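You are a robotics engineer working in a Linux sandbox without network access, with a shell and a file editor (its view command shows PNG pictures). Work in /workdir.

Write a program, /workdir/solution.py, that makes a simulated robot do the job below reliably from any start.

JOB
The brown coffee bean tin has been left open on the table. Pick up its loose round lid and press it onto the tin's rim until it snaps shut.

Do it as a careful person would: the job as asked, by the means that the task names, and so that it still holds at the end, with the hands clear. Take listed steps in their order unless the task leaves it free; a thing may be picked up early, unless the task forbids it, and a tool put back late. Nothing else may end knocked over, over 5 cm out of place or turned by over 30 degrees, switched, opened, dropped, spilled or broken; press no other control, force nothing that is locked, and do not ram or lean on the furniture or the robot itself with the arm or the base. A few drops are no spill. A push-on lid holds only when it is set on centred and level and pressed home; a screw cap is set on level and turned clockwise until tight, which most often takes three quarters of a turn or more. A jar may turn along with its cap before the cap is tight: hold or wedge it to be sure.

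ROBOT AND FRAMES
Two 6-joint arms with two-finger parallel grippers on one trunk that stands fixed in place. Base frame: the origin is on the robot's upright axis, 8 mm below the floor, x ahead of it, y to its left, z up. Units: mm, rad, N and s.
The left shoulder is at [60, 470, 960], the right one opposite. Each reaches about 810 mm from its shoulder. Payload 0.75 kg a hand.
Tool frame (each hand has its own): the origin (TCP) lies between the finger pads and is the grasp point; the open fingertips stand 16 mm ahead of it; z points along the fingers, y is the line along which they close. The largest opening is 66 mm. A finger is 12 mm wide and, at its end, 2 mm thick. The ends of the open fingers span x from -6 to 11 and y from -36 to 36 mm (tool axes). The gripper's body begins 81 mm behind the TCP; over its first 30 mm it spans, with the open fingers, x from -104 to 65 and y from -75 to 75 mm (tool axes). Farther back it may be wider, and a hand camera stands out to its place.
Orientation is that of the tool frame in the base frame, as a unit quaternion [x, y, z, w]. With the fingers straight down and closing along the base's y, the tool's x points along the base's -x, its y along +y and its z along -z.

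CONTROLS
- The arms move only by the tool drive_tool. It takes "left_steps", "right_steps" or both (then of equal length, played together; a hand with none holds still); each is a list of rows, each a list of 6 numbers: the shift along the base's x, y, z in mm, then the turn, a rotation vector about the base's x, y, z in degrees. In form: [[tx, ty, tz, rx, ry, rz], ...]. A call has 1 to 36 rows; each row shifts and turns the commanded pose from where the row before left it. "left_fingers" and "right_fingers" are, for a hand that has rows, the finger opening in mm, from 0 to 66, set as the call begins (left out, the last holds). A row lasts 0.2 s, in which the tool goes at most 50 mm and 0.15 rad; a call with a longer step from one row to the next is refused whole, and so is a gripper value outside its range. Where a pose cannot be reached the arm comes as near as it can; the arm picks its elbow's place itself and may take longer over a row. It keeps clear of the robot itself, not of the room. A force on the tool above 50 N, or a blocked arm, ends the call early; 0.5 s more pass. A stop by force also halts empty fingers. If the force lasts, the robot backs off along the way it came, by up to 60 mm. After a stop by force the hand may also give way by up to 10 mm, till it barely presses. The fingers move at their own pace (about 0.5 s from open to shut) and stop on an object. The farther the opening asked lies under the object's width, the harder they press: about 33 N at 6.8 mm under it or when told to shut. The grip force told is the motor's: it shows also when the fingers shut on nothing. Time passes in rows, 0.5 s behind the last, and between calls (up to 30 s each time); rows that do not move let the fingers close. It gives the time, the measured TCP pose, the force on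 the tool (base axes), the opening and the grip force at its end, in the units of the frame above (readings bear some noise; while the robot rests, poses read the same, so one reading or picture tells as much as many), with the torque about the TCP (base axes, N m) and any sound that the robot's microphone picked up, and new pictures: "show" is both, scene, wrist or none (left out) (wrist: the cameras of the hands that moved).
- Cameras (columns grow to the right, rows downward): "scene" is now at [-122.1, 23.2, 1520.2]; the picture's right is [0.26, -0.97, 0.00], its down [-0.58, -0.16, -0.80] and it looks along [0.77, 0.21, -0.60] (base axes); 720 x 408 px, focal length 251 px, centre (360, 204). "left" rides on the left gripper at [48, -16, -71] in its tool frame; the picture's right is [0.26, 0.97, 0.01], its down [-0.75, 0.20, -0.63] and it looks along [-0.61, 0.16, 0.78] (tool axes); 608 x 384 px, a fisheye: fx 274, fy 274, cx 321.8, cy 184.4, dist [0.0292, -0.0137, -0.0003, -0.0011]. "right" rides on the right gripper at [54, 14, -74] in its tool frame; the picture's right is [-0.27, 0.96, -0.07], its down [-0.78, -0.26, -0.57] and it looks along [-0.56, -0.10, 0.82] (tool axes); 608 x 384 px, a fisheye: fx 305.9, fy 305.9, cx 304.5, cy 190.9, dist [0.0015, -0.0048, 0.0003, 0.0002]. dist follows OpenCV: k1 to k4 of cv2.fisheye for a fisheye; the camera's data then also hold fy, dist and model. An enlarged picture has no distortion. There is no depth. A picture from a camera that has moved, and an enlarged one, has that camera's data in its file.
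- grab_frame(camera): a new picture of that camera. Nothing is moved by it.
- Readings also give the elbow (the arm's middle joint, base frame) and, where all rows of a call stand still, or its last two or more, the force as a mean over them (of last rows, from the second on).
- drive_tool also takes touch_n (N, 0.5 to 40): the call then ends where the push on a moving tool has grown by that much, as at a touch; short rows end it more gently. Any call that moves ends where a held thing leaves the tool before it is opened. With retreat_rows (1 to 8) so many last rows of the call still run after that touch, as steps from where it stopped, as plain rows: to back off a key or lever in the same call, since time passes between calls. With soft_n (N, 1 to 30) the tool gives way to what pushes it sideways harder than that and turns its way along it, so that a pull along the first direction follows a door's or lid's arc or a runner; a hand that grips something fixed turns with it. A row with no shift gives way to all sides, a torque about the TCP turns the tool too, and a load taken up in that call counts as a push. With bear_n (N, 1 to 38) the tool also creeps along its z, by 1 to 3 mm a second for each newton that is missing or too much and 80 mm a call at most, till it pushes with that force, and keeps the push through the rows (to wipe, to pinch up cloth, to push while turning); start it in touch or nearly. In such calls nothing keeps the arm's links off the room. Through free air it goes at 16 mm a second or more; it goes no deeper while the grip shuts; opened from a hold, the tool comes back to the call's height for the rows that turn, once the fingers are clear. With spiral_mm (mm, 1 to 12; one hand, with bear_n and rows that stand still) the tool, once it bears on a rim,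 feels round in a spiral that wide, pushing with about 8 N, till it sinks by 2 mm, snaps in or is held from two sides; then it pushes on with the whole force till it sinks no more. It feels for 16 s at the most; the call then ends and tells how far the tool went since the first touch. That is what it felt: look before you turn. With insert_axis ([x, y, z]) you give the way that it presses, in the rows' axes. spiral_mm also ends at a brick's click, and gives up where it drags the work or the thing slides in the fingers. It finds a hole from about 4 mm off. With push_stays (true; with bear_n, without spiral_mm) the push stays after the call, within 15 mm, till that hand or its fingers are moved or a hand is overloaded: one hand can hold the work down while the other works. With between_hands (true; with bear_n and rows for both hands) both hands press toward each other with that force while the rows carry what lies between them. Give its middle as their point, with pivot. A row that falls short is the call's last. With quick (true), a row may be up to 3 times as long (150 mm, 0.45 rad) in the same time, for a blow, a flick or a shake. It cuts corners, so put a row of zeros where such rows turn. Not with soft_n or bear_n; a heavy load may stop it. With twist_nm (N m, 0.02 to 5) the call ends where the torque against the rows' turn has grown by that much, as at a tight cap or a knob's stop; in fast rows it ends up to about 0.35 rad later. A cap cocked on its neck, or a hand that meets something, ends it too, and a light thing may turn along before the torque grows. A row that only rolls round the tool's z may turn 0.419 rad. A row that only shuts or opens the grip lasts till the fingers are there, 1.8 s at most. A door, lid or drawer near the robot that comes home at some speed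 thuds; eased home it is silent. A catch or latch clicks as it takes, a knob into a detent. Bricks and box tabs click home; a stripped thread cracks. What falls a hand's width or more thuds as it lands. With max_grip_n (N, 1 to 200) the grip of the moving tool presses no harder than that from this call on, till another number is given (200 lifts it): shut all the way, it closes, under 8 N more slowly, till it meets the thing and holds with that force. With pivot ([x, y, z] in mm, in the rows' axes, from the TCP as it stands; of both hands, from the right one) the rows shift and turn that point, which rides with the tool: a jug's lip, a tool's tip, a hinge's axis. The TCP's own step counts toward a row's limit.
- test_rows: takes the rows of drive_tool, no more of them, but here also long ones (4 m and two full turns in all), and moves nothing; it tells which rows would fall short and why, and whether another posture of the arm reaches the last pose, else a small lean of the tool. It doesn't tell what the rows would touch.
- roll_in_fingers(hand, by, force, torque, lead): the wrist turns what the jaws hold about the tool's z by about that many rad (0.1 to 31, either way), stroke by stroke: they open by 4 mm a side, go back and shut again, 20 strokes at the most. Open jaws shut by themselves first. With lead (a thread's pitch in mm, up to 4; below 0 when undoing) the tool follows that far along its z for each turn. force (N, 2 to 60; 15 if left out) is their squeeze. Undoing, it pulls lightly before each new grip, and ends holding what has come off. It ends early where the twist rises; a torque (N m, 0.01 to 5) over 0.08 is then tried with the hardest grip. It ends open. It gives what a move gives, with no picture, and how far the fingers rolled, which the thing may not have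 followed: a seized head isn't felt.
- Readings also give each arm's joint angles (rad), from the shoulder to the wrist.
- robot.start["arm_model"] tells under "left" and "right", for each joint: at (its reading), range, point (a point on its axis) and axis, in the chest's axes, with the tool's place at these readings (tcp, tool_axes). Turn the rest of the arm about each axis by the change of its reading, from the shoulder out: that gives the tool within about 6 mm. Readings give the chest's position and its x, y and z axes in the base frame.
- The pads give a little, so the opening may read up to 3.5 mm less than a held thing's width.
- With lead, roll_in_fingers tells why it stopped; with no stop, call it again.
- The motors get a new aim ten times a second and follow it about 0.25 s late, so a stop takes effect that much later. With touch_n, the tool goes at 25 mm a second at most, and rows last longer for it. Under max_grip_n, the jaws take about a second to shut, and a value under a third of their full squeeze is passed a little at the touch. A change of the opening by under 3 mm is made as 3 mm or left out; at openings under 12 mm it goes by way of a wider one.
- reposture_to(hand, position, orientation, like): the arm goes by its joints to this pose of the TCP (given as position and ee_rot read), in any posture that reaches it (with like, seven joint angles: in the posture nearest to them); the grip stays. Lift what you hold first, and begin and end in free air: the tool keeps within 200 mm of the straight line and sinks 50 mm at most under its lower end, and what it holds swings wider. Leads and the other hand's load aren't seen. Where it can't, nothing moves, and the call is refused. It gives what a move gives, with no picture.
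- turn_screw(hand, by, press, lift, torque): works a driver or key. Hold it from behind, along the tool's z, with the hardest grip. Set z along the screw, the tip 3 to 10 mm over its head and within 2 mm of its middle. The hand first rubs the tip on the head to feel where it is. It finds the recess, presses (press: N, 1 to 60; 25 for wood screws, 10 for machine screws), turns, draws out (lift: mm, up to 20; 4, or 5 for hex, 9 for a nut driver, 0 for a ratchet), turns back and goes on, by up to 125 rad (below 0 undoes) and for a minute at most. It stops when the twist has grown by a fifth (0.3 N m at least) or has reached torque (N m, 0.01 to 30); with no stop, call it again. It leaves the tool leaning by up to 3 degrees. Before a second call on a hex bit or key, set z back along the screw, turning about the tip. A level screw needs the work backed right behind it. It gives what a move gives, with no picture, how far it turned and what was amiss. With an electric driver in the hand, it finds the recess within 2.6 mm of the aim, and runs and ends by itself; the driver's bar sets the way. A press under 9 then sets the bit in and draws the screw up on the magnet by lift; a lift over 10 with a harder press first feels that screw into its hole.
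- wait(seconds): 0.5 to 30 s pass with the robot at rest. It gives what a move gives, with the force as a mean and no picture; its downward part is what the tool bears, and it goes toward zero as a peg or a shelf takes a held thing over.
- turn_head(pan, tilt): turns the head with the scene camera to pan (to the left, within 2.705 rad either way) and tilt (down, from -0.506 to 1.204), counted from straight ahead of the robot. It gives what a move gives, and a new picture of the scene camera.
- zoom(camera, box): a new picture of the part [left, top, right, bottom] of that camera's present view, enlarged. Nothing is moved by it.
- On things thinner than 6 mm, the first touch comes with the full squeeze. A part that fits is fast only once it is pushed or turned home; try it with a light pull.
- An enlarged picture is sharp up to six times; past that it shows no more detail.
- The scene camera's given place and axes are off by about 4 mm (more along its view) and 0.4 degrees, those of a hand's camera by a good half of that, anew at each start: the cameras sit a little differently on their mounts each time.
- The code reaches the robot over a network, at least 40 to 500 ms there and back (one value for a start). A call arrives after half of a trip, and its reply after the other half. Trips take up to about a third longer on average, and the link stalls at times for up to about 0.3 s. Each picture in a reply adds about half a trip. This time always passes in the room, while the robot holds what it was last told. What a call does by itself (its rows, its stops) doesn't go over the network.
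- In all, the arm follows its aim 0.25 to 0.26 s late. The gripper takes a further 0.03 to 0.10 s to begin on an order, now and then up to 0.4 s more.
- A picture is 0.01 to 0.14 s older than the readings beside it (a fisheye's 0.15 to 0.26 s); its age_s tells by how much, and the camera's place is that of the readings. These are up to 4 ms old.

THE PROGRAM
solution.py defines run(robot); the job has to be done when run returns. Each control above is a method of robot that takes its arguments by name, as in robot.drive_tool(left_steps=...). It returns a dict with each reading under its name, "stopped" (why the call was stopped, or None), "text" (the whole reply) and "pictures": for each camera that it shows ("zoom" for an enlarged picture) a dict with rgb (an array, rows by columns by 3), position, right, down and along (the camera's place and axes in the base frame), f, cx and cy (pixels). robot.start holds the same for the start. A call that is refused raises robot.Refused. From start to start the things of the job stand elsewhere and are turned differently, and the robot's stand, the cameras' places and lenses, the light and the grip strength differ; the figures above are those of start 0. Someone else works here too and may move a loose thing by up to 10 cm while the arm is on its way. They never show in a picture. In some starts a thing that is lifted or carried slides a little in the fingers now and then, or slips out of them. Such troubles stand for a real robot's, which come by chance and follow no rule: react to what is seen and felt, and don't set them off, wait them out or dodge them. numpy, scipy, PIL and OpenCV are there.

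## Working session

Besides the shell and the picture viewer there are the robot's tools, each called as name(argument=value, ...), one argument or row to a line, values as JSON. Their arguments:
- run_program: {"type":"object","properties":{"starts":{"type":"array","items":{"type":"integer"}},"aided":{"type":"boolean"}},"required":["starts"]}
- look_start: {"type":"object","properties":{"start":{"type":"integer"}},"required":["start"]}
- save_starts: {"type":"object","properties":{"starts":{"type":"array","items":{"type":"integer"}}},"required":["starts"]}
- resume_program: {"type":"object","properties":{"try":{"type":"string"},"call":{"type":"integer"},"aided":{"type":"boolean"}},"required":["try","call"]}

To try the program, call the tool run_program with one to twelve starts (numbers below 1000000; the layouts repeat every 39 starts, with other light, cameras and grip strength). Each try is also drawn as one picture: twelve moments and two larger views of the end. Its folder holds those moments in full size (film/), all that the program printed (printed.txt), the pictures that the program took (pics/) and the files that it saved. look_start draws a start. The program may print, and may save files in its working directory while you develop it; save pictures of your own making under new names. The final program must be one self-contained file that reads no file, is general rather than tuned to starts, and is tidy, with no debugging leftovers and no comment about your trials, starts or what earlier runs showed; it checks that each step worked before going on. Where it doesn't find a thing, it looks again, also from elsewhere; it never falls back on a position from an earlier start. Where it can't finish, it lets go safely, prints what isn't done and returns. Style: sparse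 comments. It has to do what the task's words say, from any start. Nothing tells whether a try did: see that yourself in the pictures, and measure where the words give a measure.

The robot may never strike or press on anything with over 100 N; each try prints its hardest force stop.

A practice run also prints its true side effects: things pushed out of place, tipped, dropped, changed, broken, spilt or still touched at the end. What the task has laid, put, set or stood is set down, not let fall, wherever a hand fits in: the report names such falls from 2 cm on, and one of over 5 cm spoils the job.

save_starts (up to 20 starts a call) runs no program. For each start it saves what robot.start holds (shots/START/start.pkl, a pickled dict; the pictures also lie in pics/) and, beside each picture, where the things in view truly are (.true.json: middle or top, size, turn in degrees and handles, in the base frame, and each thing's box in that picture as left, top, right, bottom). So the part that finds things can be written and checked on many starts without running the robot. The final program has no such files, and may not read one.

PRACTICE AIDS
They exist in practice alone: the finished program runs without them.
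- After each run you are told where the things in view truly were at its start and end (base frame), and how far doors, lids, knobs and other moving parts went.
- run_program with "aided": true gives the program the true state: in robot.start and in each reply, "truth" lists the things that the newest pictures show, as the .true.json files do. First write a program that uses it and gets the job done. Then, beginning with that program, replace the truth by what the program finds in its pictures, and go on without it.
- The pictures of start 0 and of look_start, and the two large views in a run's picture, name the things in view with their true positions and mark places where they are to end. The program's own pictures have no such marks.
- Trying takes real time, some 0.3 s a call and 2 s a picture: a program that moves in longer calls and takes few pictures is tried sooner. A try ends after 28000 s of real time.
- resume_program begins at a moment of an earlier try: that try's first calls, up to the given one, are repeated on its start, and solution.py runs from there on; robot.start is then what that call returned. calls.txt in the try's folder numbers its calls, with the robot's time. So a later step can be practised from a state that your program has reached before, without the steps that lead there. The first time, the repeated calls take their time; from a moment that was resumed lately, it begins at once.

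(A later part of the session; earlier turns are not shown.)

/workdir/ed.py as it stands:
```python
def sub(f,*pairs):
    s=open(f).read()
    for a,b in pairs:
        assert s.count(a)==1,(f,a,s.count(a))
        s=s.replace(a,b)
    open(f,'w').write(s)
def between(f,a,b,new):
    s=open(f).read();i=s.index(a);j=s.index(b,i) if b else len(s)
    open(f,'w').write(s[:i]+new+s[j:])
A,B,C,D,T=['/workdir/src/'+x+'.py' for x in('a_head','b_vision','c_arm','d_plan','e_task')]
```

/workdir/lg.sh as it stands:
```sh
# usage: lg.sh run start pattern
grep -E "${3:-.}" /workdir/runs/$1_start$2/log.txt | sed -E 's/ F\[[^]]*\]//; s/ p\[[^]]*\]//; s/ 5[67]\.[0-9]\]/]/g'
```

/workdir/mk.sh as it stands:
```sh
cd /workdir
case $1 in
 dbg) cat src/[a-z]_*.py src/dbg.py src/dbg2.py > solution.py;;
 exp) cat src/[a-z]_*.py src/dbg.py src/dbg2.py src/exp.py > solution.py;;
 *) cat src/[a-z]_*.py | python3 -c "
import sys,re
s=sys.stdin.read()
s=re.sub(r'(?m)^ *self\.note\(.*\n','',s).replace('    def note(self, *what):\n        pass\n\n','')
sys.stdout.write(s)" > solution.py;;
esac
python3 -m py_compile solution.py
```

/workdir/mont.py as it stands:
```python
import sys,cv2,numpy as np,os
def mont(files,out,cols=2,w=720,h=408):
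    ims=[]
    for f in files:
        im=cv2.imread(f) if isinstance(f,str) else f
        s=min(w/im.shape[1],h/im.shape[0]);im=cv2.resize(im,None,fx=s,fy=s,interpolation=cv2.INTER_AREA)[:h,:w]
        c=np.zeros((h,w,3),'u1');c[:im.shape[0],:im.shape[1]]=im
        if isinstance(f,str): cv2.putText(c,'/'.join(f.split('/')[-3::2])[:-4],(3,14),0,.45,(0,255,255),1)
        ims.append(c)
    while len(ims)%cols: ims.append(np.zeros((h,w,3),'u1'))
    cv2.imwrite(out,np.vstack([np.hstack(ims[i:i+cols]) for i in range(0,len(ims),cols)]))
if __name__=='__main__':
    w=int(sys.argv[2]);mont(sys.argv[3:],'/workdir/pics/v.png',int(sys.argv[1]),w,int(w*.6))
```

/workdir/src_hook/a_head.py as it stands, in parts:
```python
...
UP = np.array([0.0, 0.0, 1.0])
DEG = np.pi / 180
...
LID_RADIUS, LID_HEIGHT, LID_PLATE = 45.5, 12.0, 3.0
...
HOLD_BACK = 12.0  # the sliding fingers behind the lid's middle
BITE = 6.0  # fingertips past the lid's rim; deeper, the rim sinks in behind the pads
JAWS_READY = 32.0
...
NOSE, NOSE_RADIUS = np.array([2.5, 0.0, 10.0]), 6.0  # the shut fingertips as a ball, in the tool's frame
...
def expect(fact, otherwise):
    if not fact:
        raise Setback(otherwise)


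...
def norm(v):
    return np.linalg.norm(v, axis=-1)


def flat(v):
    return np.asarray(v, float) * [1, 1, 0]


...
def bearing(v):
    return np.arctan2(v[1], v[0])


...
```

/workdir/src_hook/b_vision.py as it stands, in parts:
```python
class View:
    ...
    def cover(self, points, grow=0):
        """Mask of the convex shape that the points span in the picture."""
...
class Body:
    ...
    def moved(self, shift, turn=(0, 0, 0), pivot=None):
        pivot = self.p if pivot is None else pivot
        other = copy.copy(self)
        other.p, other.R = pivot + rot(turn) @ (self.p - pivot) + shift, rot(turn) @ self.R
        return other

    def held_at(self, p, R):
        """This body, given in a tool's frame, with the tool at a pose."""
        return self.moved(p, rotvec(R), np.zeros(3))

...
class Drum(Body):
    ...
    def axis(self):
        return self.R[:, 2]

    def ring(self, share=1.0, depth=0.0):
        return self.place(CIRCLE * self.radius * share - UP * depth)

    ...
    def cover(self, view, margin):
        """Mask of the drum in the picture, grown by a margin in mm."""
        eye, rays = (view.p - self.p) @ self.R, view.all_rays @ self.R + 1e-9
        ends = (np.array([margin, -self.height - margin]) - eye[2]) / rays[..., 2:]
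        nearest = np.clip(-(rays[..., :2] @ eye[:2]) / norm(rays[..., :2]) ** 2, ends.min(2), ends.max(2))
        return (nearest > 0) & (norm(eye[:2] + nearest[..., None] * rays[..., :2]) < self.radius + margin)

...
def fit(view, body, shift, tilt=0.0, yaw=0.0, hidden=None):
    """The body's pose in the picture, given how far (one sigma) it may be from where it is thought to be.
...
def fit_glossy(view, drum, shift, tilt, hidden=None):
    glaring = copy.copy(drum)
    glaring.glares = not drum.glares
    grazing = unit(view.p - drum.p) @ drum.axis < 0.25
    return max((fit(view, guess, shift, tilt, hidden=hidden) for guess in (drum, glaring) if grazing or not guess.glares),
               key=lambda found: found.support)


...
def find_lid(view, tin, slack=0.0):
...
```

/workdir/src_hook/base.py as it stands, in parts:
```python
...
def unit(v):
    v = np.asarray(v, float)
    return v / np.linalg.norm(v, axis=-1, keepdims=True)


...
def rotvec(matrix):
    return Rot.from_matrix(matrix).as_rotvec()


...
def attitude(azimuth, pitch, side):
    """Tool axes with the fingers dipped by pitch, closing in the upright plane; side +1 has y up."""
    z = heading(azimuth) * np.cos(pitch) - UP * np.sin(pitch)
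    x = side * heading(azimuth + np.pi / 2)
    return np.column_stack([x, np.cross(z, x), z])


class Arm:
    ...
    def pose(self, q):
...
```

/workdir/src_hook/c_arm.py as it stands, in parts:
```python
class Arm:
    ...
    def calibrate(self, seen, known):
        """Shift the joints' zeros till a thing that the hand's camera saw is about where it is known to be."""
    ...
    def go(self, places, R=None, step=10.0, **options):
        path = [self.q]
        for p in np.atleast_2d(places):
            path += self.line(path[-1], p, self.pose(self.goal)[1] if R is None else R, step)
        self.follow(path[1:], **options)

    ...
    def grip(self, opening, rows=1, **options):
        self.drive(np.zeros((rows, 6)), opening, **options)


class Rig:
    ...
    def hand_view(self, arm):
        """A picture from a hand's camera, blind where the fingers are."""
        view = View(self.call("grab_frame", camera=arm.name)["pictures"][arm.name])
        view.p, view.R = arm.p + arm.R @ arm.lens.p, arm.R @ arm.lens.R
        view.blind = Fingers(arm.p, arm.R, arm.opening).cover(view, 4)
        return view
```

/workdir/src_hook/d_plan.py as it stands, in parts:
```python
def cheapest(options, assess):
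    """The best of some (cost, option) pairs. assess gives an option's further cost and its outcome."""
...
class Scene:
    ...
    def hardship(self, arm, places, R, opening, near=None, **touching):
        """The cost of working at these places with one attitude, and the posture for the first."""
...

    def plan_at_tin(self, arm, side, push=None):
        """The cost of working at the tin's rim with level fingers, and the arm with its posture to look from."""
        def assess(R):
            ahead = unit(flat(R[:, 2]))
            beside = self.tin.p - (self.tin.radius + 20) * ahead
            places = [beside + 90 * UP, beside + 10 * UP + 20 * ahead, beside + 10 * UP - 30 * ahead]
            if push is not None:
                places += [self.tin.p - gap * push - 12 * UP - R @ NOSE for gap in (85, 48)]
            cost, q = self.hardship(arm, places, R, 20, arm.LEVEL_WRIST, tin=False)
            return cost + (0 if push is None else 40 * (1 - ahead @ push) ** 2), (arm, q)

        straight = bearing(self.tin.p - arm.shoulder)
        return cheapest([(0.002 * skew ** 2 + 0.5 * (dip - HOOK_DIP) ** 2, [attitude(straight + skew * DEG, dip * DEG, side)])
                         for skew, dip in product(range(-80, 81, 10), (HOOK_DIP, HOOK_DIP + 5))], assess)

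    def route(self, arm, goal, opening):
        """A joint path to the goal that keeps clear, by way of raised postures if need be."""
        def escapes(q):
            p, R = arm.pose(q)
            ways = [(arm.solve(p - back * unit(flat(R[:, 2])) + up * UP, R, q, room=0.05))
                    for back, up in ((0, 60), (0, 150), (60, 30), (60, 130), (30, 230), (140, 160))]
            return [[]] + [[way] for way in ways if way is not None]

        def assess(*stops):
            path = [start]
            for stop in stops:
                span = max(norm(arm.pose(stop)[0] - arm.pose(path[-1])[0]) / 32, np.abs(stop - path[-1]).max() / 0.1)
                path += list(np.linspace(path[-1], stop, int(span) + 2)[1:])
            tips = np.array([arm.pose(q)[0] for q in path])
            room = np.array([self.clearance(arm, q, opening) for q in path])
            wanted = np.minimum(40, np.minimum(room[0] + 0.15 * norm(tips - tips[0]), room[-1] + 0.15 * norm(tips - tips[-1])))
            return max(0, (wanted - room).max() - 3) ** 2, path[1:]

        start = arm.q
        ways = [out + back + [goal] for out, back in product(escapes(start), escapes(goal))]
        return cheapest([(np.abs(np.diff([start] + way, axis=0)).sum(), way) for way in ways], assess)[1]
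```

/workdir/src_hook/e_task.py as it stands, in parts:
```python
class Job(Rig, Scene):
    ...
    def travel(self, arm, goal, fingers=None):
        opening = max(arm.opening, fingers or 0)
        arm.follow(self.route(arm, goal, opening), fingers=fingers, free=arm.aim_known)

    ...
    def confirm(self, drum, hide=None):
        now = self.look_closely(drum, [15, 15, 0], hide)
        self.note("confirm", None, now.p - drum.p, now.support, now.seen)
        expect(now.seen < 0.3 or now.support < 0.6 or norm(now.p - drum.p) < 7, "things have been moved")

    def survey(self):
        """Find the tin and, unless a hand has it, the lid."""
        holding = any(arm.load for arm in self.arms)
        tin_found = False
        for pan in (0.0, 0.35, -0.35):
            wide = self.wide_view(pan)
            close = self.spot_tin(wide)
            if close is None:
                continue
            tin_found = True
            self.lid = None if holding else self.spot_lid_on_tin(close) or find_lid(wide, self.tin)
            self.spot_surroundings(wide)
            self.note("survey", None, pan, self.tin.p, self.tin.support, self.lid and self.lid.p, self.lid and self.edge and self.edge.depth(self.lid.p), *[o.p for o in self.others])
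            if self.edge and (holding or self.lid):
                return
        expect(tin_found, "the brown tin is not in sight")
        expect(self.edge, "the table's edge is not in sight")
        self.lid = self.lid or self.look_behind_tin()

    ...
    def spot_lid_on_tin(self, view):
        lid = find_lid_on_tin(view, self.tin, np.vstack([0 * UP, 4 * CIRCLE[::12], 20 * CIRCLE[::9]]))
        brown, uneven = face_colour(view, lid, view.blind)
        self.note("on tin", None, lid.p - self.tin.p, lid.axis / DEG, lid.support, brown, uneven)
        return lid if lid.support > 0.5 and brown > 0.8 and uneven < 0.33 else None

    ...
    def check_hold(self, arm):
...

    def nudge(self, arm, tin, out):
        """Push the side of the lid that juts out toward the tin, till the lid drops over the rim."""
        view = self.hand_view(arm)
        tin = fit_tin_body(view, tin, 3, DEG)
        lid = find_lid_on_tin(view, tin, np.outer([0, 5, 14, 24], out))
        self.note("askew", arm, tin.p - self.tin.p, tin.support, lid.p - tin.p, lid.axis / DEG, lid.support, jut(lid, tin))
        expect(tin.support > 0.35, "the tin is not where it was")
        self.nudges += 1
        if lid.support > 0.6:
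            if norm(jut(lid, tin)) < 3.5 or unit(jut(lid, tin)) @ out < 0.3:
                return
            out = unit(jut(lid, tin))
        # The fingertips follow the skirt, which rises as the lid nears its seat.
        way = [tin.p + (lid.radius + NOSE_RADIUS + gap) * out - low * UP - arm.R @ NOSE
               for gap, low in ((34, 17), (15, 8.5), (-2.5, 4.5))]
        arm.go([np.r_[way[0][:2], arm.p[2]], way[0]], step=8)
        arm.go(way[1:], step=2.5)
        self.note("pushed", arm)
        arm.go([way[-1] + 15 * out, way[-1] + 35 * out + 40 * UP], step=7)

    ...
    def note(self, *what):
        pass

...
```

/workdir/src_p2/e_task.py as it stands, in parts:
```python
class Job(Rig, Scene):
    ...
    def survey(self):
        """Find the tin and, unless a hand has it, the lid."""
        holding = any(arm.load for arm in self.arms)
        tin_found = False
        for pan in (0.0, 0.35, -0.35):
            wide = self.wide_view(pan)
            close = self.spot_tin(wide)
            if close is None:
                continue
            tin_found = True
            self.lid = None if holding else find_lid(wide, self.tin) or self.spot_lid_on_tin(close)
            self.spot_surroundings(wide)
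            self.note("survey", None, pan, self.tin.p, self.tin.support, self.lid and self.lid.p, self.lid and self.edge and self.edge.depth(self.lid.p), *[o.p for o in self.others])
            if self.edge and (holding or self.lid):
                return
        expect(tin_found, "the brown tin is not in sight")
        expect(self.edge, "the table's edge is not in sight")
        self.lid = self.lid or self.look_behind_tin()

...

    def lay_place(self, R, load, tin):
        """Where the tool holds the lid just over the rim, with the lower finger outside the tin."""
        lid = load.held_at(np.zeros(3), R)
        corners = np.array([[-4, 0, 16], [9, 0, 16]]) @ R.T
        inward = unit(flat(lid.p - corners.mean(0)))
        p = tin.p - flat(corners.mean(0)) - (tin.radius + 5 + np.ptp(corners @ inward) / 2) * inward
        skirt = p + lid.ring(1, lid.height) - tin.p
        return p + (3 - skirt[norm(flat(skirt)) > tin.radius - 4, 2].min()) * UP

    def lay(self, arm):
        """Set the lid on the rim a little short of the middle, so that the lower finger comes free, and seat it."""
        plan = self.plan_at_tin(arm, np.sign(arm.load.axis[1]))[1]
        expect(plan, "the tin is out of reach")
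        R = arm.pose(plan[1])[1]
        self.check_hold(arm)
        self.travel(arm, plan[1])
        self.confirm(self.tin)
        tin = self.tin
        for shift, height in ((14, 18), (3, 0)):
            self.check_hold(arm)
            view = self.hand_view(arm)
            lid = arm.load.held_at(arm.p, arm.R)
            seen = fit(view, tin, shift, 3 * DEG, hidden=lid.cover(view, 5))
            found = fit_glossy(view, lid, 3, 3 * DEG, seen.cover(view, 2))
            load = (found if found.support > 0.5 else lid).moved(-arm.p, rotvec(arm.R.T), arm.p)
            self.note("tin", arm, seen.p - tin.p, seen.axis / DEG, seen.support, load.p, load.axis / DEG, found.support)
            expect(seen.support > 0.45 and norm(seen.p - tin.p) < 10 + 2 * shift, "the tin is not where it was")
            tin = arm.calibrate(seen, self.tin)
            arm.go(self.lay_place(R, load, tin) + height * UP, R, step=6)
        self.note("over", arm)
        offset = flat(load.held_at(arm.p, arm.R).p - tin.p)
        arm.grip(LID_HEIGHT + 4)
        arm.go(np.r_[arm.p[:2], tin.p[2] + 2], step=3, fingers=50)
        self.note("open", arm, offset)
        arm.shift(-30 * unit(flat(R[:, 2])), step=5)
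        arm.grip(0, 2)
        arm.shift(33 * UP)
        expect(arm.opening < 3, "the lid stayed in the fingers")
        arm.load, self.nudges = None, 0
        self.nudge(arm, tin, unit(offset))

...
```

```bash
cd /workdir && ls runs | tail -40; for s in $(ls runs | grep ^023 | sed 's/023_start//'); do echo == $s; sh lg.sh 023 $s 'lifted|tin |over|open|askew|pushed|pressed|SETBACK' | cut -c1-260; done | head -90
```

```text
012_start15
012_start21
012_start22
012_start24
012_start25
012_start27
012_start29
012_start36
012_start37
013_start1
013_start36
014_start0
015_start0
016_start0
017_start0
018_start0
018_start15
018_start4
019_start0
019_start15
019_start4
020_start0
020_start15
020_start4
021_start0
021_start13
021_start15
021_start21
022_start0
022_start15
023_start0
023_start1
023_start15
023_start36
024_start36
025_start36
026_start15
026_start2
026_start36
026_start4
== 0
#33 lifted r err[-0.6 0.4 -0.6] w10.5 |  || lid[499, 85, 770]/17 tin[528, -124, 786]/0
#36 tin r err[-1.5 -0.5 -1.9] w10.5 | [-1.4 -0.3 -3.8] [0.2 1.0] 0.88 [-4.8 3.2 51.3] [-0.4 57.1 4.2] 0.62 || lid[519, -133, 925]/4 tin[528, -124, 786]/0
#38 tin r err[-1.1 -0.5 -2.7] w10.5 | [0.5 0.5 -2.5] [0.3 -0.3] 0.95 [-1.8 5.3 49.1] [-0.7 57.3 0.9] 0.87 || lid[513, -127, 873]/4 tin[528, -124, 786]/0
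#39 over r err[-1.4 -0.8 1.0] w10.5 |  || lid[516, -130, 852]/5 tin[528, -124, 786]/0
#41 open r err[-0.8 0.2 -0.9] w49.6 | [-13.8 -7.7 0.0] || lid[514, -131, 846]/12 tin[528, -124, 786]/0
#45 askew r err[-0.5 -0.0 -1.4] w0.0 | [-0.8 0.4 1.2] 0.99 [-13.7 -7.6 8.8] [-11.2 -6.5 55.8] 0.91 [-15.5 -8.5 0.0] || lid[514, -131, 846]/12 tin[528, -124, 786]/0
#47 pushed r err[-0.7 0.8 -1.6] w0.0 |  || lid[531, -122, 842]/0 tin[531, -122, 786]/0
#51 on tin [1.0 0.5 4.7] [2.1 -1.4] 0.98 1.00 0.06 || lid[531, -122, 842]/0 tin[531, -122, 786]/0
#60 pressed r err[0.2 -1.0 -0.1] w0.0 | 9 [0.2 -1.0 1.5] || lid[533, -120, 841]/0 tin[533, -120, 786]/0
#66 on tin [1.0 0.4 1.7] [0.1 0.1] 0.98 1.00 0.05 || lid[533, -119, 841]/0 tin[533, -119, 786]/0
== 1
#33 lifted r err[0.0 1.4 0.2] w11.0 |  || lid[423, -2, 765]/22 tin[552, -267, 773]/0
#36 tin r err[3.7 -0.3 -2.2] w10.8 | [5.6 3.7 -4.3] [-0.1 0.8] 0.77 [-24.1 5.3 41.9] [-0.5 57.2 2.8] 0.73 || lid[540, -300, 910]/6 tin[552, -267, 773]/0
#38 tin r err[1.5 -2.8 -0.4] w10.8 | [0.5 -0.1 2.1] [-0.4 0.4] 0.62 [-24.1 5.4 41.9] [-0.8 57.2 2.7] 0.71 || lid[546, -262, 856]/6 tin[552, -267, 773]/0
#39 over r err[1.0 -1.4 1.0] w10.8 |  || lid[546, -261, 841]/5 tin[552, -267, 773]/0
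#41 open r err[-0.4 -0.5 -1.4] w49.9 | [-11.1 6.2 0.0] || lid[545, -260, 834]/11 tin[553, -267, 773]/0
#45 askew r err[-0.9 -0.1 -1.7] w0.0 | [2.6 -1.5 0.1] 0.60 [-5.9 8.5 8.1] [-9.4 5.8] 0.94 [-10.2 9.3 0.0] || lid[545, -260, 834]/11 tin[553, -267, 773]/0
#47 pushed r err[-1.2 3.7 0.4] w0.0 |  || lid[554, -270, 831]/1 tin[553, -268, 774]/1
#51 on tin [1.1 -0.6 2.6] [-0.2 0.1] 1.00 1.00 0.04 || lid[552, -267, 829]/0 tin[552, -267, 773]/0
#66 pressed r err[-2.8 4.2 -0.1] w0.0 | 26 [-2.8 4.2 2.1] || lid[553, -267, 828]/0 tin[553, -267, 773]/0
#72 on tin [0.9 -0.4 2.0] [0.1 -0.1] 0.98 1.00 0.05 || lid[553, -267, 828]/0 tin[553, -267, 773]/0
== 15
#33 lifted l err[0.2 -0.3 -0.1] w10.9 |  || lid[550, 131, 759]/8 tin[455, 48, 780]/0
#36 tin l err[0.8 -0.2 0.2] w10.9 | [-4.0 -0.4 0.1] [1.0 -0.0] 0.78 [3.3 -5.9 51.4] [0.1 -57.3 0.3] 0.75 || lid[450, 52, 919]/4 tin[455, 48, 780]/0
#38 tin l err[-1.8 -0.5 -0.3] w10.9 | [0.6 1.2 -0.3] [-0.0 -0.0] 0.83 [3.5 -6.1 52.4] [0.7 -57.3 0.2] 0.62 || lid[445, 55, 865]/4 tin[455, 48, 780]/0
#39 over l err[-1.7 -1.8 -0.6] w10.9 |  || lid[445, 55, 847]/4 tin[455, 48, 780]/0
#41 open l err[-0.0 -0.6 -0.2] w49.9 | [-8.7 6.0 0.0] || lid[445, 55, 841]/12 tin[455, 48, 780]/0
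#45 askew l err[-2.1 -1.3 -0.6] w0.0 | [0.3 1.0 -0.8] 0.72 [-11.0 7.9 9.1] [-9.5 6.6] 1.00 [-13.0 9.2 0.0] || lid[445, 55, 841]/12 tin[455, 48, 780]/0
#47 pushed l err[-0.9 -0.8 -0.3] w0.0 |  || lid[458, 45, 836]/0 tin[458, 45, 780]/0
#53 SETBACK the lid is not where it was || lid[458, 45, 836]/0 tin[458, 45, 780]/0
#58 SETBACK the lid is not where it was || lid[458, 45, 836]/0 tin[458, 45, 780]/0
#63 SETBACK the lid is not where it was || lid[458, 45, 836]/0 tin[458, 45, 780]/0
#68 SETBACK the lid is not where it was || lid[458, 45, 836]/0 tin[458, 45, 780]/0
#73 SETBACK the lid is not where it was || lid[458, 45, 836]/0 tin[458, 45, 780]/0
#78 SETBACK the lid is not where it was || lid[458, 45, 836]/0 tin[458, 45, 780]/0
#83 SETBACK the lid is not where it was || lid[458, 45, 836]/0 tin[458, 45, 780]/0
#88 SETBACK the lid is not where it was || lid[458, 45, 836]/0 tin[458, 45, 780]/0
#93 SETBACK the lid is not where it was || lid[458, 45, 836]/0 tin[458, 45, 780]/0
#98 SETBACK the lid is not where it was || lid[458, 45, 836]/0 tin[458, 45, 780]/0
#103 SETBACK the lid is not where it was || lid[458, 45, 836]/0 tin[458, 45, 780]/0
#108 SETBACK the lid is not where it was || lid[458, 45, 836]/0 tin[458, 45, 780]/0
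#113 SETBACK the lid is not where it was || lid[458, 45, 836]/0 tin[458, 45, 780]/0
#118 SETBACK the lid is not where it was || lid[458, 45, 836]/0 tin[458, 45, 780]/0
#123 SETBACK the lid is not where it was || lid[458, 45, 836]/0 tin[458, 45, 780]/0
#128 SETBACK the lid is not where it was || lid[458, 45, 836]/0 tin[458, 45, 780]/0
#133 SETBACK the lid is not where it was || lid[458, 45, 836]/0 tin[458, 45, 780]/0
#138 SETBACK the lid is not where it was || lid[458, 45, 836]/0 tin[458, 45, 780]/0
== 36
#33 lifted l err[-0.1 -0.0 0.4] w11.0 |  || lid[614, 232, 766]/6 tin[426, 38, 786]/0
#36 tin l err[-0.6 -0.4 2.1] w10.8 | [-7.4 0.4 3.0] [1.5 -0.8] 0.91 [2.1 -4.4 52.4] [-1.8 -57.3 0.9] 0.91 || lid[425, 46, 925]/2 tin[426, 38, 786]/0
#38 tin l err[-1.0 -0.9 0.1] w10.8 | [-1.0 2.6 -0.5] [-0.4 0.0] 0.96 [2.1 -4.5 50.4] [-1.9 -57.3 1.1] 0.98 || lid[419, 47, 877]/2 tin[426, 38, 786]/0
#39 over l err[-0.9 -0.5 0.5] w10.8 |  || lid[418, 50, 859]/2 tin[426, 38, 786]/0
#41 open l err[0.1 -0.2 -0.9] w49.8 | [-7.4 10.2 0.0] || lid[409, 73, 841]/22 tin[426, 38, 786]/0
#44 SETBACK the lid stayed in the fingers || lid[404, 82, 876]/3 tin[426, 38, 786]/0
#50 tin l err[-1.8 -0.1 -0.2] w9.8 | [-15.7 -5.2 19.9] [-0.9 1.9] 0.92 [-1.2 -3.8 50.5] [-0.2 -57.3 1.6] 1.00 || lid[434, 54, 905]/8 tin[426, 38, 786]/0
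#55 SETBACK the lid hung askew in the fingers || lid[601, 247, 734]/0 tin[426, 38, 786]/0
#68 lifted l err[-0.6 -0.0 -0.1] w10.8 |  || lid[619, 225, 768]/10 tin[426, 38, 786]/0
#71 tin l err[-1.4 -1.6 1.1] w10.8 | [-8.6 1.5 3.5] [0.9 -0.2] 0.92 [3.7 -6.7 55.0] [0.1 -57.3 -1.0] 0.83 || lid[425, 40, 924]/1 tin[426, 38, 786]/0
#73 tin l err[-1.7 -1.3 -1.9] w10.8 | [0.0 1.2 -1.6] [-0.3 -0.1] 0.97 [3.6 -6.8 54.8] [0.2 -57.3 -1.0] 0.93 || lid[420, 45, 871]/2 tin[426, 38, 786]/0
#74 over l err[0.3 0.5 -0.3] w10.8 |  || lid[422, 47, 853]/2 tin[426, 38, 786]/0
#76 open l err[0.3 0.8 -0.2] w49.8 | [-3.4 7.6 0.0] || lid[422, 49, 847]/12 tin[426, 38, 786]/0
#80 askew l err[0.4 0.2 0.2] w0.0 | [0.3 3.8 1.1] 0.92 [-5.6 13.7 7.9] [-3.8 10.2] 0.97 [-5.4 15.0 0.0] || lid[422, 49, 847]/12 tin[426, 38, 786]/0
#82 pushed l err[-0.9 -1.9 2.2] w0.0 |  || lid[427, 37, 842]/0 tin[427, 37, 786]/0
#86 on tin [0.4 1.0 4.7] [0.4 0.5] 1.00 1.00 0.14 || lid[427, 37, 842]/0 tin[427, 37, 786]/0
#97 pressed l err[0.8 -0.1 -0.0] w0.0 | 15 [0.8 -0.1 2.8] || lid[428, 35, 841]/0 tin[428, 35, 786]/0
#103 on tin [0.2 0.9 3.7] [0.7 0.5] 1.00 1.00 0.14 || lid[427, 36, 841]/0 tin[427, 36, 786]/0
```

```bash
cd /workdir && cp src_p2/*.py src/ && cat > /tmp/e.py <<'EOF'
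import sys; sys.path.insert(0,'/workdir')
from ed import *
sub(A,("BITE = 6.0","BITE = 4.5"))
sub(T,("find_lid(wide, self.tin) or self.spot_lid_on_tin(close)","self.spot_lid_on_tin(close) or find_lid(wide, self.tin)"))
between(T,"    def lay_place(","    def nudge(",'''    def lay_place(self, R, load, tin):
        """Where the tool has the lid just over the rim and the lower fingertip at the tin's wall, and the way in."""
        lid = load.held_at(np.zeros(3), R)
        corners = np.array([[-4, 0, 16], [9, 0, 16]]) @ R.T - lid.height / 2 * lid.axis
        inward = unit(flat(lid.p - corners.mean(0)))
        p = tin.p - flat(corners.mean(0)) - (tin.radius + np.ptp(corners @ inward) / 2) * inward
        skirt = p + lid.ring(1, lid.height) - tin.p
        return p + (1.5 - skirt[skirt @ inward > 0, 2].min()) * UP, inward

    def lay(self, arm):
        """Set the lid on the rim a little short of the middle, so that the lower finger comes free, and seat it."""
        side = np.sign(arm.load.axis[1])
        plan = self.plan_at_tin(arm, side)[1]
        expect(plan, "the tin is out of reach")
        R = arm.pose(plan[1])[1]
        self.check_hold(arm)
        self.travel(arm, plan[1])
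        self.confirm(self.tin)
        tin = self.tin
        for shift, height in ((14, 20), (3, 0)):
            self.check_hold(arm)
            view = self.hand_view(arm)
            lid = arm.load.held_at(arm.p, arm.R)
            seen = fit(view, tin, shift, 3 * DEG, hidden=lid.cover(view, 5))
            found = fit_glossy(view, lid, 3, 3 * DEG, seen.cover(view, 2))
            load = (found if found.support > 0.5 else lid).moved(-arm.p, rotvec(arm.R.T), arm.p)
            self.note("tin", arm, seen.p - tin.p, seen.axis / DEG, seen.support, load.p, load.axis / DEG, found.support)
            expect(seen.support > 0.45 and norm(seen.p - tin.p) < 10 + 2 * shift, "the tin is not where it was")
            tin = arm.calibrate(seen, self.tin)
            place, inward = self.lay_place(R, load, tin)
            arm.go(place - 7 * inward + height * UP, R, step=6)
        self.note("over", arm, np.arcsin(-R[2, 2]) / DEG)
        arm.go(place + inward, step=2, free=False)
        self.note("in", arm, self.hand_view(arm) and 0)
        ahead = unit(flat(R[:, 2]))
        arm.grip(LID_HEIGHT + 4)
        arm.shift(-2 * ahead, fingers=44)
        self.note("open", arm, self.hand_view(arm) and 0)
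        arm.shift(-28 * ahead, step=5)
        arm.grip(0, 2)
        arm.shift(35 * UP, R=attitude(bearing(ahead), 3 * DEG, side))
        expect(arm.opening < 3, "the lid stayed in the fingers")
        arm.load, self.nudges = None, 0
        self.nudge(arm, tin, -inward)

''')
between(D,"    def plan_at_tin(","    def route(",'''    def plan_at_tin(self, arm, side, push=None):
        """The cost of laying the lid on the rim, or pushing it there, and the arm with its posture to look from."""
        def assess(R):
            ahead = unit(flat(R[:, 2]))
            beside = self.tin.p - (self.tin.radius + 16) * ahead
            places = [beside + 85 * UP, beside, beside - 35 * ahead]
            if push is not None:
                places += [self.tin.p - gap * push - 12 * UP - R @ NOSE for gap in (85, 48)]
            cost, q = self.hardship(arm, places, R, 40, arm.LEVEL_WRIST, tin=False)
            return cost + (0 if push is None else 40 * (1 - ahead @ push) ** 2), (arm, q)

        straight = bearing(self.tin.p - arm.shoulder)
        dips = {-9: 0, -6: 30} if push is None else {3: 0, 8: 3, 13: 8, 18: 16}
        return cheapest([(0.002 * skew ** 2 + dips[dip], [attitude(straight + skew * DEG, dip * DEG, side)])
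                         for skew, dip in product(range(-80, 81, 10), dips)], assess)

''')
EOF
python3 /tmp/e.py && sh mk.sh dbg && cat lib.py
```

```text
from ld import *
from lay import truth
from mont import mont
import glob,time
for f in sorted(glob.glob('/workdir/src/[a-z]_*.py')): exec(compile(open(f).read(),f,'exec'))
def draw(v,bodies,im=None):
    im=np.ascontiguousarray(v.rgb[...,::-1].astype('u1')) if im is None else im
    im[cv2.morphologyEx(v.blind.astype('u1'),cv2.MORPH_GRADIENT,np.ones((2,2)))>0]=(255,0,255)
    for b,c in zip(bodies,[(0,255,0),(255,255,0),(0,0,255),(255,0,0)]*3):
        if b is not None:
            for u in b.trace(v)[1]: cv2.circle(im,tuple(int(x) for x in np.clip(u*16,-1e5,1e5)),14,c,-1,cv2.LINE_AA,4)
    return im
```

run_program(
  starts=[36,0,1,15],
  aided=true,
)

```text
start 36: the program ran to its end; ended at 274 s after 116 calls; force stops 0; side effects: none; picture: runs/027_start36/film.png
truly, at the start (base frame, mm): kenya bean tin middle [426.0, 38.0, 786.0], turned -154.0 degrees; table wiping cloth middle [312.0, -197.0, 728.0], its own corners [[304.0, -39.0, 728.0], [156.0, -199.0, 728.0], [317.0, -349.0, 728.0], [465.0, -188.0, 728.0]], 100% lying open; lid middle [631.0, 214.0, 734.0], turned -137.0 degrees
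truly, at the end (base frame, mm): kenya bean tin middle [427.0, 36.0, 786.0], turned -154.0 degrees; lid middle [620.0, -371.0, 812.0], turned -98.0 degrees; linen napkin middle [532.0, -574.0, 728.0], its own corners [[534.0, -383.0, 728.0], [347.0, -565.0, 728.0], [528.0, -756.0, 728.0], [715.0, -574.0, 728.0]], 100% lying open
The lid has snapped shut on the tin.

start 0: the program ran to its end; ended at 137 s after 72 calls; force stops 0; side effects: none; picture: runs/027_start0/film.png
truly, at the start (base frame, mm): kenya bean tin middle [528.0, -124.0, 786.0], turned -10.0 degrees; lid middle [517.0, 74.0, 734.0], turned -26.0 degrees; lid middle [656.0, 231.0, 841.0], turned -133.0 degrees; brazil bean tin middle [656.0, 231.0, 786.0], turned -133.0 degrees
truly, at the end (base frame, mm): kenya bean tin middle [533.0, -121.0, 786.0], turned -11.0 degrees
The lid has snapped shut on the tin.

start 1: the program ran to its end; ended at 165 s after 74 calls; force stops 0; side effects: none; picture: runs/027_start1/film.png
truly, at the start (base frame, mm): kenya bean tin middle [552.0, -267.0, 773.0], turned -158.0 degrees; lid middle [438.0, -21.0, 721.0], turned -136.0 degrees; table wiping cloth middle [556.0, -513.0, 716.0], its own corners [[428.0, -419.0, 716.0], [459.0, -634.0, 716.0], [677.0, -604.0, 716.0], [646.0, -388.0, 716.0]], 100% lying open; lid middle [659.0, 193.0, 828.0], turned -72.0 degrees
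truly, at the end (base frame, mm): kenya bean tin middle [555.0, -271.0, 773.0], turned -151.0 degrees; lid middle [555.0, -271.0, 828.0], turned 177.0 degrees
The lid has snapped shut on the tin.

start 15: the program ran to its end; ended at 213 s after 102 calls; force stops 0; side effects: none; picture: runs/027_start15/film.png
truly, at the start (base frame, mm): kenya bean tin middle [455.0, 48.0, 780.0], turned 138.0 degrees; lid middle [557.0, 87.0, 728.0], turned -167.0 degrees; table wiping cloth middle [252.0, -316.0, 722.0], its own corners [[239.0, -157.0, 723.0], [96.0, -322.0, 723.0], [262.0, -467.0, 723.0], [405.0, -302.0, 723.0]], 100% lying open
truly, at the end (base frame, mm): kenya bean tin middle [464.0, 39.0, 780.0], turned 138.0 degrees; lid middle [557.0, -489.0, 806.0], turned -105.0 degrees; table wiping cloth middle [252.0, -316.0, 722.0], its own corners [[239.0, -157.0, 723.0], [96.0, -322.0, 723.0], [262.0, -467.0, 723.0], [405.0, -302.0, 723.0]], 100% lying open; onion jar middle [557.0, -489.0, 766.0], turned -105.0 degrees; spray bottle trigger middle [700.0, -593.0, 947.0], turned to -0.0 degrees (shut 0.0, open 20.0)
truly, parts that move: spray bottle trigger turns from 0 (shut) to 20 (open) degrees: -0 at the start, -0 to -0 on the way, -0 at the end
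The lid has snapped shut on the tin.
```

```bash
cd /workdir && for s in 36 0 1 15; do echo == $s; sh lg.sh 027 $s ' (lifted|tin|over|in|open|askew|pushed|pressed|SETBACK|droop|straighten) ' | cut -c1-220; done
```

```text
== 36
#7 on tin [-16.0 -4.9 7.5] [-8.8 -10.1 55.7] 0.56 1.00 0.65 || tin[426, 38, 786]/0
#23 on tin [-10.4 -4.9 5.5] [-2.6 -8.1] 0.58 1.00 0.60 || lid[597, 252, 734]/0 tin[426, 38, 786]/0
#33 lifted l err[-0.3 0.5 1.2] w10.8 |  || lid[612, 234, 766]/7 tin[426, 38, 786]/0
#36 tin l err[-1.0 0.8 2.3] w10.8 | [2.4 -17.5 -7.4] [-2.5 -1.8] 0.36 [3.9 -4.7 52.4] [-1.7 -57.3 1.0] 0.98 || lid[425, 42, 936]/10 tin[426, 38, 786]/0
#36 SETBACK the tin is not where it was || lid[425, 42, 936]/10 tin[426, 38, 786]/0
#42 tin l err[1.3 0.7 0.2] w10.8 | [-15.3 -5.9 18.6] [-2.2 1.3] 0.68 [3.9 -4.8 52.4] [-0.9 -57.3 1.2] 0.82 || lid[438, 42, 917]/6 tin[426, 38, 786]/0
#44 tin l err[-0.7 1.4 -0.6] w10.8 | [-2.3 6.1 1.3] [0.4 1.3] 0.94 [4.1 -5.4 52.5] [-0.3 -57.3 0.6] 0.95 || lid[420, 48, 869]/9 tin[426, 38, 786]/0
#45 over l err[-0.9 0.6 0.8] w10.8 | -9.00 || lid[418, 54, 851]/10 tin[426, 38, 786]/0
#47 in l err[-0.8 -0.3 -0.7] w10.8 | 0 || lid[422, 46, 849]/9 tin[426, 38, 786]/0
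#50 open l err[0.3 0.6 0.8] w43.8 | 0 || lid[422, 45, 847]/11 tin[427, 37, 786]/0
#54 askew l err[-0.9 0.6 -1.6] w0.0 | [-0.8 4.5 0.7] 0.91 [-7.1 12.5 8.7] [-5.6 8.2] 1.00 [-7.8 12.8 0.0] || lid[422, 45, 847]/11 tin[427, 37, 786]/0
#56 pushed l err[-0.5 -0.3 -1.2] w0.0 |  || lid[428, 38, 845]/7 tin[427, 37, 786]/0
#60 on tin [2.2 2.8 4.8] [-0.3 5.0] 1.00 1.00 0.06 || lid[428, 38, 845]/7 tin[427, 37, 786]/0
#62 straighten l err[0.3 -0.7 -0.6] w0.0 | 1.49 [-21.6 -1.2 32.9] 0.58 || lid[428, 38, 845]/7 tin[427, 37, 786]/0
#62 SETBACK the tin is not where it was || lid[428, 38, 845]/7 tin[427, 37, 786]/0
#65 on tin [2.2 2.9 4.9] [-0.2 5.1] 1.00 1.00 0.06 || lid[428, 38, 845]/7 tin[427, 37, 786]/0
#67 straighten l err[1.1 0.7 -1.1] w0.0 | 1.49 [-20.6 0.1 32.6] 0.58 || lid[428, 38, 845]/7 tin[427, 37, 786]/0
#67 SETBACK the tin is not where it was || lid[428, 38, 845]/7 tin[427, 37, 786]/0
#70 on tin [2.2 2.9 4.8] [-0.3 4.9] 1.00 1.00 0.06 || lid[428, 38, 845]/7 tin[427, 37, 786]/0
#72 straighten l err[0.1 0.3 0.6] w0.0 | 1.40 [-22.8 1.5 32.5] 0.54 || lid[428, 38, 845]/7 tin[427, 37, 786]/0
#72 SETBACK the tin is not where it was || lid[428, 38, 845]/7 tin[427, 37, 786]/0
#75 on tin [2.2 2.9 4.8] [-0.3 5.0] 1.00 1.00 0.06 || lid[428, 38, 845]/7 tin[427, 37, 786]/0
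#77 straighten l err[0.7 1.3 0.9] w0.0 | 1.46 [-20.8 -1.0 32.5] 0.55 || lid[428, 38, 845]/7 tin[427, 37, 786]/0
#77 SETBACK the tin is not where it was || lid[428, 38, 845]/7 tin[427, 37, 786]/0
#80 on tin [2.3 2.9 4.8] [-0.1 5.1] 1.00 1.00 0.06 || lid[428, 38, 845]/7 tin[427, 37, 786]/0
#82 straighten l err[0.2 -0.3 1.4] w0.0 | 1.65 [-22.5 1.3 32.2] 0.54 || lid[428, 38, 845]/7 tin[427, 37, 786]/0
#82 SETBACK the tin is not where it was || lid[428, 38, 845]/7 tin[427, 37, 786]/0
#85 on tin [2.2 2.9 4.8] [-0.3 5.0] 1.00 1.00 0.07 || lid[428, 38, 845]/7 tin[427, 37, 786]/0
#87 straighten l err[-0.5 -1.3 0.2] w0.0 | 1.42 [-20.2 -1.4 32.2] 0.55 || lid[428, 38, 845]/7 tin[427, 37, 786]/0
#87 SETBACK the tin is not where it was || lid[428, 38, 845]/7 tin[427, 37, 786]/0
#90 on tin [2.2 2.9 4.8] [-0.3 5.0] 1.00 1.00 0.07 || lid[428, 38, 845]/7 tin[427, 37, 786]/0
#92 straighten l err[0.1 0.8 -1.1] w0.0 | 1.42 [-20.2 -2.6 31.4] 0.61 || lid[428, 38, 845]/7 tin[427, 37, 786]/0
#94 askew l err[0.5 1.0 0.7] w0.0 | [-1.2 7.8 -0.6] 0.79 [-1.8 7.7 3.8] [1.8 5.4] 0.97 [-0.5 9.5 0.0] || lid[428, 38, 845]/7 tin[427, 37, 786]/0
#96 pushed l err[0.9 0.6 1.2] w0.0 |  || lid[427, 36, 842]/0 tin[427, 37, 786]/0
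#100 on tin [0.4 0.6 4.6] [0.5 0.5] 1.00 1.00 0.14 || lid[427, 36, 842]/0 tin[427, 36, 786]/0
#110 pressed l err[0.3 -2.5 -0.1] w0.0 | 12 [0.3 -2.5 3.3] || lid[428, 34, 841]/0 tin[428, 34, 786]/0
#116 on tin [-0.1 0.9 3.9] [0.5 0.5] 1.00 1.00 0.14 || lid[427, 36, 841]/0 tin[427, 36, 786]/0
== 0
#7 on tin [-11.2 -2.6 5.2] [-2.6 -6.7] 0.57 0.99 0.71 || tin[528, -124, 786]/0
#23 on tin [-11.3 -2.2 5.2] [-2.8 -6.4] 0.57 1.00 0.71 || lid[476, 71, 734]/0 tin[528, -124, 786]/0
#33 lifted r err[-0.0 -0.9 -0.3] w10.9 |  || lid[499, 86, 771]/16 tin[528, -124, 786]/0
#36 tin r err[-1.1 -2.9 -1.9] w10.9 | [2.2 2.1 -8.1] [-3.3 -1.9] 0.69 [-3.8 1.7 52.8] [-1.6 57.1 4.8] 0.67 || lid[523, -132, 936]/9 tin[528, -124, 786]/0
#38 tin r err[-2.0 -0.5 -1.6] w10.9 | [-0.4 0.5 0.4] [0.5 0.1] 0.81 [-1.9 1.7 55.6] [-1.2 57.1 4.9] 0.72 || lid[512, -129, 868]/10 tin[528, -124, 786]/0
#39 over r err[-1.5 -0.9 0.1] w10.9 | -9.00 || lid[514, -131, 850]/10 tin[528, -124, 786]/0
#41 in r err[-0.9 0.7 -0.9] w10.9 | 0 || lid[522, -126, 849]/10 tin[530, -123, 786]/0
#44 open r err[-1.9 0.5 -1.5] w43.9 | 0 || lid[523, -125, 847]/11 tin[532, -121, 786]/0
#48 askew r err[-1.8 0.6 0.2] w0.0 | [1.3 1.1 1.0] 0.97 [-5.8 -2.0 9.2] [-9.3 -4.3] 0.97 [-10.1 -4.3 0.0] || lid[523, -125, 847]/11 tin[532, -121, 786]/0
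#50 pushed r err[-1.3 0.8 -0.7] w0.0 |  || lid[532, -121, 842]/0 tin[532, -121, 786]/0
#54 on tin [2.1 0.1 2.1] [0.2 0.1] 0.98 1.00 0.06 || lid[532, -121, 842]/0 tin[532, -121, 786]/0
#66 pressed r err[0.7 0.4 -0.1] w0.0 | 18 [0.7 0.4 3.4] || lid[534, -120, 841]/0 tin[534, -120, 786]/0
#72 on tin [1.2 0.4 1.7] [0.3 0.0] 0.98 1.00 0.06 || lid[533, -121, 841]/0 tin[533, -121, 786]/0
== 1
#7 on tin [-12.5 10.7 5.6] [1.0 13.9 55.6] 0.57 1.00 0.86 || tin[552, -267, 773]/0
#23 on tin [-16.4 1.3 5.6] [-8.3 -10.0 55.8] 0.56 0.99 0.81 || lid[392, -19, 721]/0 tin[552, -267, 773]/0
#33 lifted r err[0.6 1.9 -0.1] w11.5 |  || lid[418, -3, 757]/32 tin[552, -267, 773]/0
#36 tin r err[0.3 0.3 0.7] w10.8 | [4.0 3.1 0.2] [-0.2 0.5] 0.73 [-24.1 6.0 43.0] [-0.0 57.3 0.0] 0.48 || lid[539, -294, 917]/6 tin[552, -267, 773]/0
#38 tin r err[-1.6 -0.7 -0.2] w10.8 | [0.6 0.5 -0.7] [-1.6 1.2] 0.66 [-21.5 2.9 44.9] [-1.1 56.8 7.7] 0.84 || lid[544, -254, 855]/6 tin[552, -267, 773]/0
#39 over r err[-1.4 -0.0 1.7] w11.0 | -9.00 || lid[542, -258, 840]/6 tin[552, -267, 773]/0
#41 in r err[-0.3 -1.3 0.1] w11.0 | 0 || lid[549, -265, 840]/8 tin[555, -271, 773]/0
#44 open r err[0.5 -0.6 2.0] w43.9 | 0 || lid[550, -264, 834]/10 tin[555, -271, 773]/0
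#48 askew r err[-0.9 -0.4 -1.3] w0.0 | [1.4 -2.9 0.1] 0.84 [-4.7 4.4 7.3] [-7.8 6.4] 0.97 [-7.7 6.5 0.0] || lid[550, -264, 834]/10 tin[555, -271, 773]/0
#50 pushed r err[-0.0 0.6 0.5] w0.0 |  || lid[555, -271, 830]/0 tin[555, -271, 773]/0
#54 on tin [1.5 -0.8 2.8] [-0.1 0.1] 1.00 1.00 0.04 || lid[555, -271, 829]/0 tin[555, -271, 773]/0
#68 pressed r err[0.5 0.8 -1.1] w0.0 | 26 [0.5 0.8 1.7] || lid[555, -271, 828]/0 tin[555, -271, 773]/0
#74 on tin [0.6 -0.3 2.0] [-0.2 0.0] 1.00 1.00 0.04 || lid[555, -271, 828]/0 tin[555, -271, 773]/0
== 15
#7 on tin [3.1 20.0 8.0] [8.9 -1.0] 0.75 1.00 0.94 || lid[557, 87, 728]/0 tin[455, 48, 780]/0
#24 on tin [-16.3 2.3 7.2] [-8.8 8.6] 0.54 1.00 0.84 || lid[534, 150, 728]/0 tin[455, 48, 780]/0
#34 lifted l err[0.6 0.4 -0.1] w10.6 |  || lid[551, 133, 753]/17 tin[455, 48, 780]/0
#37 tin l err[0.3 1.3 0.1] w10.6 | [3.4 -5.4 -13.5] [-6.7 7.3] 0.41 [2.0 0.4 54.4] [1.0 -56.7 8.0] 0.95 || lid[452, 51, 923]/0 tin[455, 48, 780]/0
#37 SETBACK the tin is not where it was || lid[452, 51, 923]/0 tin[455, 48, 780]/0
#42 droop l err[1.3 -0.8 1.5] w8.3 |  || lid[463, 64, 901]/33 tin[455, 48, 780]/0
#46 SETBACK the lid hung askew in the fingers || lid[535, 149, 728]/0 tin[455, 48, 780]/0
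#49 on tin [-16.5 2.5 7.3] [-8.9 8.7 55.9] 0.52 1.00 0.85 || lid[535, 149, 728]/0 tin[455, 48, 780]/0
#59 lifted l err[0.7 -0.9 0.7] w10.9 |  || lid[554, 128, 764]/11 tin[455, 48, 780]/0
#62 tin l err[-0.4 0.8 -1.2] w10.9 | [16.7 -20.6 -19.4] [-2.9 3.5] 0.40 [2.7 -7.0 55.9] [-0.1 -57.3 -1.3] 0.97 || lid[453, 48, 931]/10 tin[455, 48, 780]/0
#62 SETBACK the tin is not where it was || lid[453, 48, 931]/10 tin[455, 48, 780]/0
#68 tin l err[0.3 1.4 -0.4] w10.9 | [-17.1 -10.9 -0.5] [1.0 -0.6] 0.70 [2.6 -6.7 55.9] [-0.1 -57.3 -0.9] 0.97 || lid[469, 57, 931]/9 tin[455, 48, 780]/0
#70 tin l err[-2.0 2.8 -2.3] w10.9 | [-1.1 2.0 1.2] [0.7 -0.2] 0.96 [2.6 -6.8 55.7] [-0.0 -57.3 -0.8] 0.97 || lid[448, 53, 860]/9 tin[455, 48, 780]/0
#71 over l err[-0.2 2.5 -1.6] w10.9 | -9.00 || lid[449, 55, 843]/9 tin[455, 48, 780]/0
#73 in l err[-1.2 -0.0 -1.2] w10.9 | 0 || lid[453, 47, 843]/9 tin[457, 44, 780]/0
#76 open l err[-0.5 -0.1 1.4] w43.8 | 0 || lid[455, 44, 840]/9 tin[460, 42, 780]/0
#80 askew l err[0.5 0.7 -0.0] w0.0 | [3.6 -2.9 2.1] 0.69 [-6.1 3.6 7.8] [-8.3 4.7] 1.00 [-9.3 4.9 0.0] || lid[455, 44, 840]/9 tin[460, 42, 780]/0
#82 pushed l err[0.2 -0.3 -0.4] w0.0 |  || lid[465, 39, 836]/0 tin[464, 39, 780]/0
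#86 on tin [-0.4 -0.0 6.6] [1.7 0.4] 0.98 1.00 0.03 || lid[465, 39, 836]/0 tin[464, 39, 780]/0
#96 pressed l err[-1.3 0.6 0.0] w0.0 | 12 [-1.3 0.6 3.9] || lid[464, 39, 835]/0 tin[464, 39, 780]/0
#102 on tin [-0.4 0.1 4.2] [0.3 -0.5] 1.00 1.00 0.04 || lid[464, 39, 835]/0 tin[464, 39, 780]/0
```

```bash
cd /workdir && python3 mont.py 3 608 runs/027_start36/fit0{36,42,44,54,92,94}.jpg runs/027_start15/fit0{37,62,68,70,80}.jpg runs/027_start1/fit038.jpg
```

```text
(no output)
```

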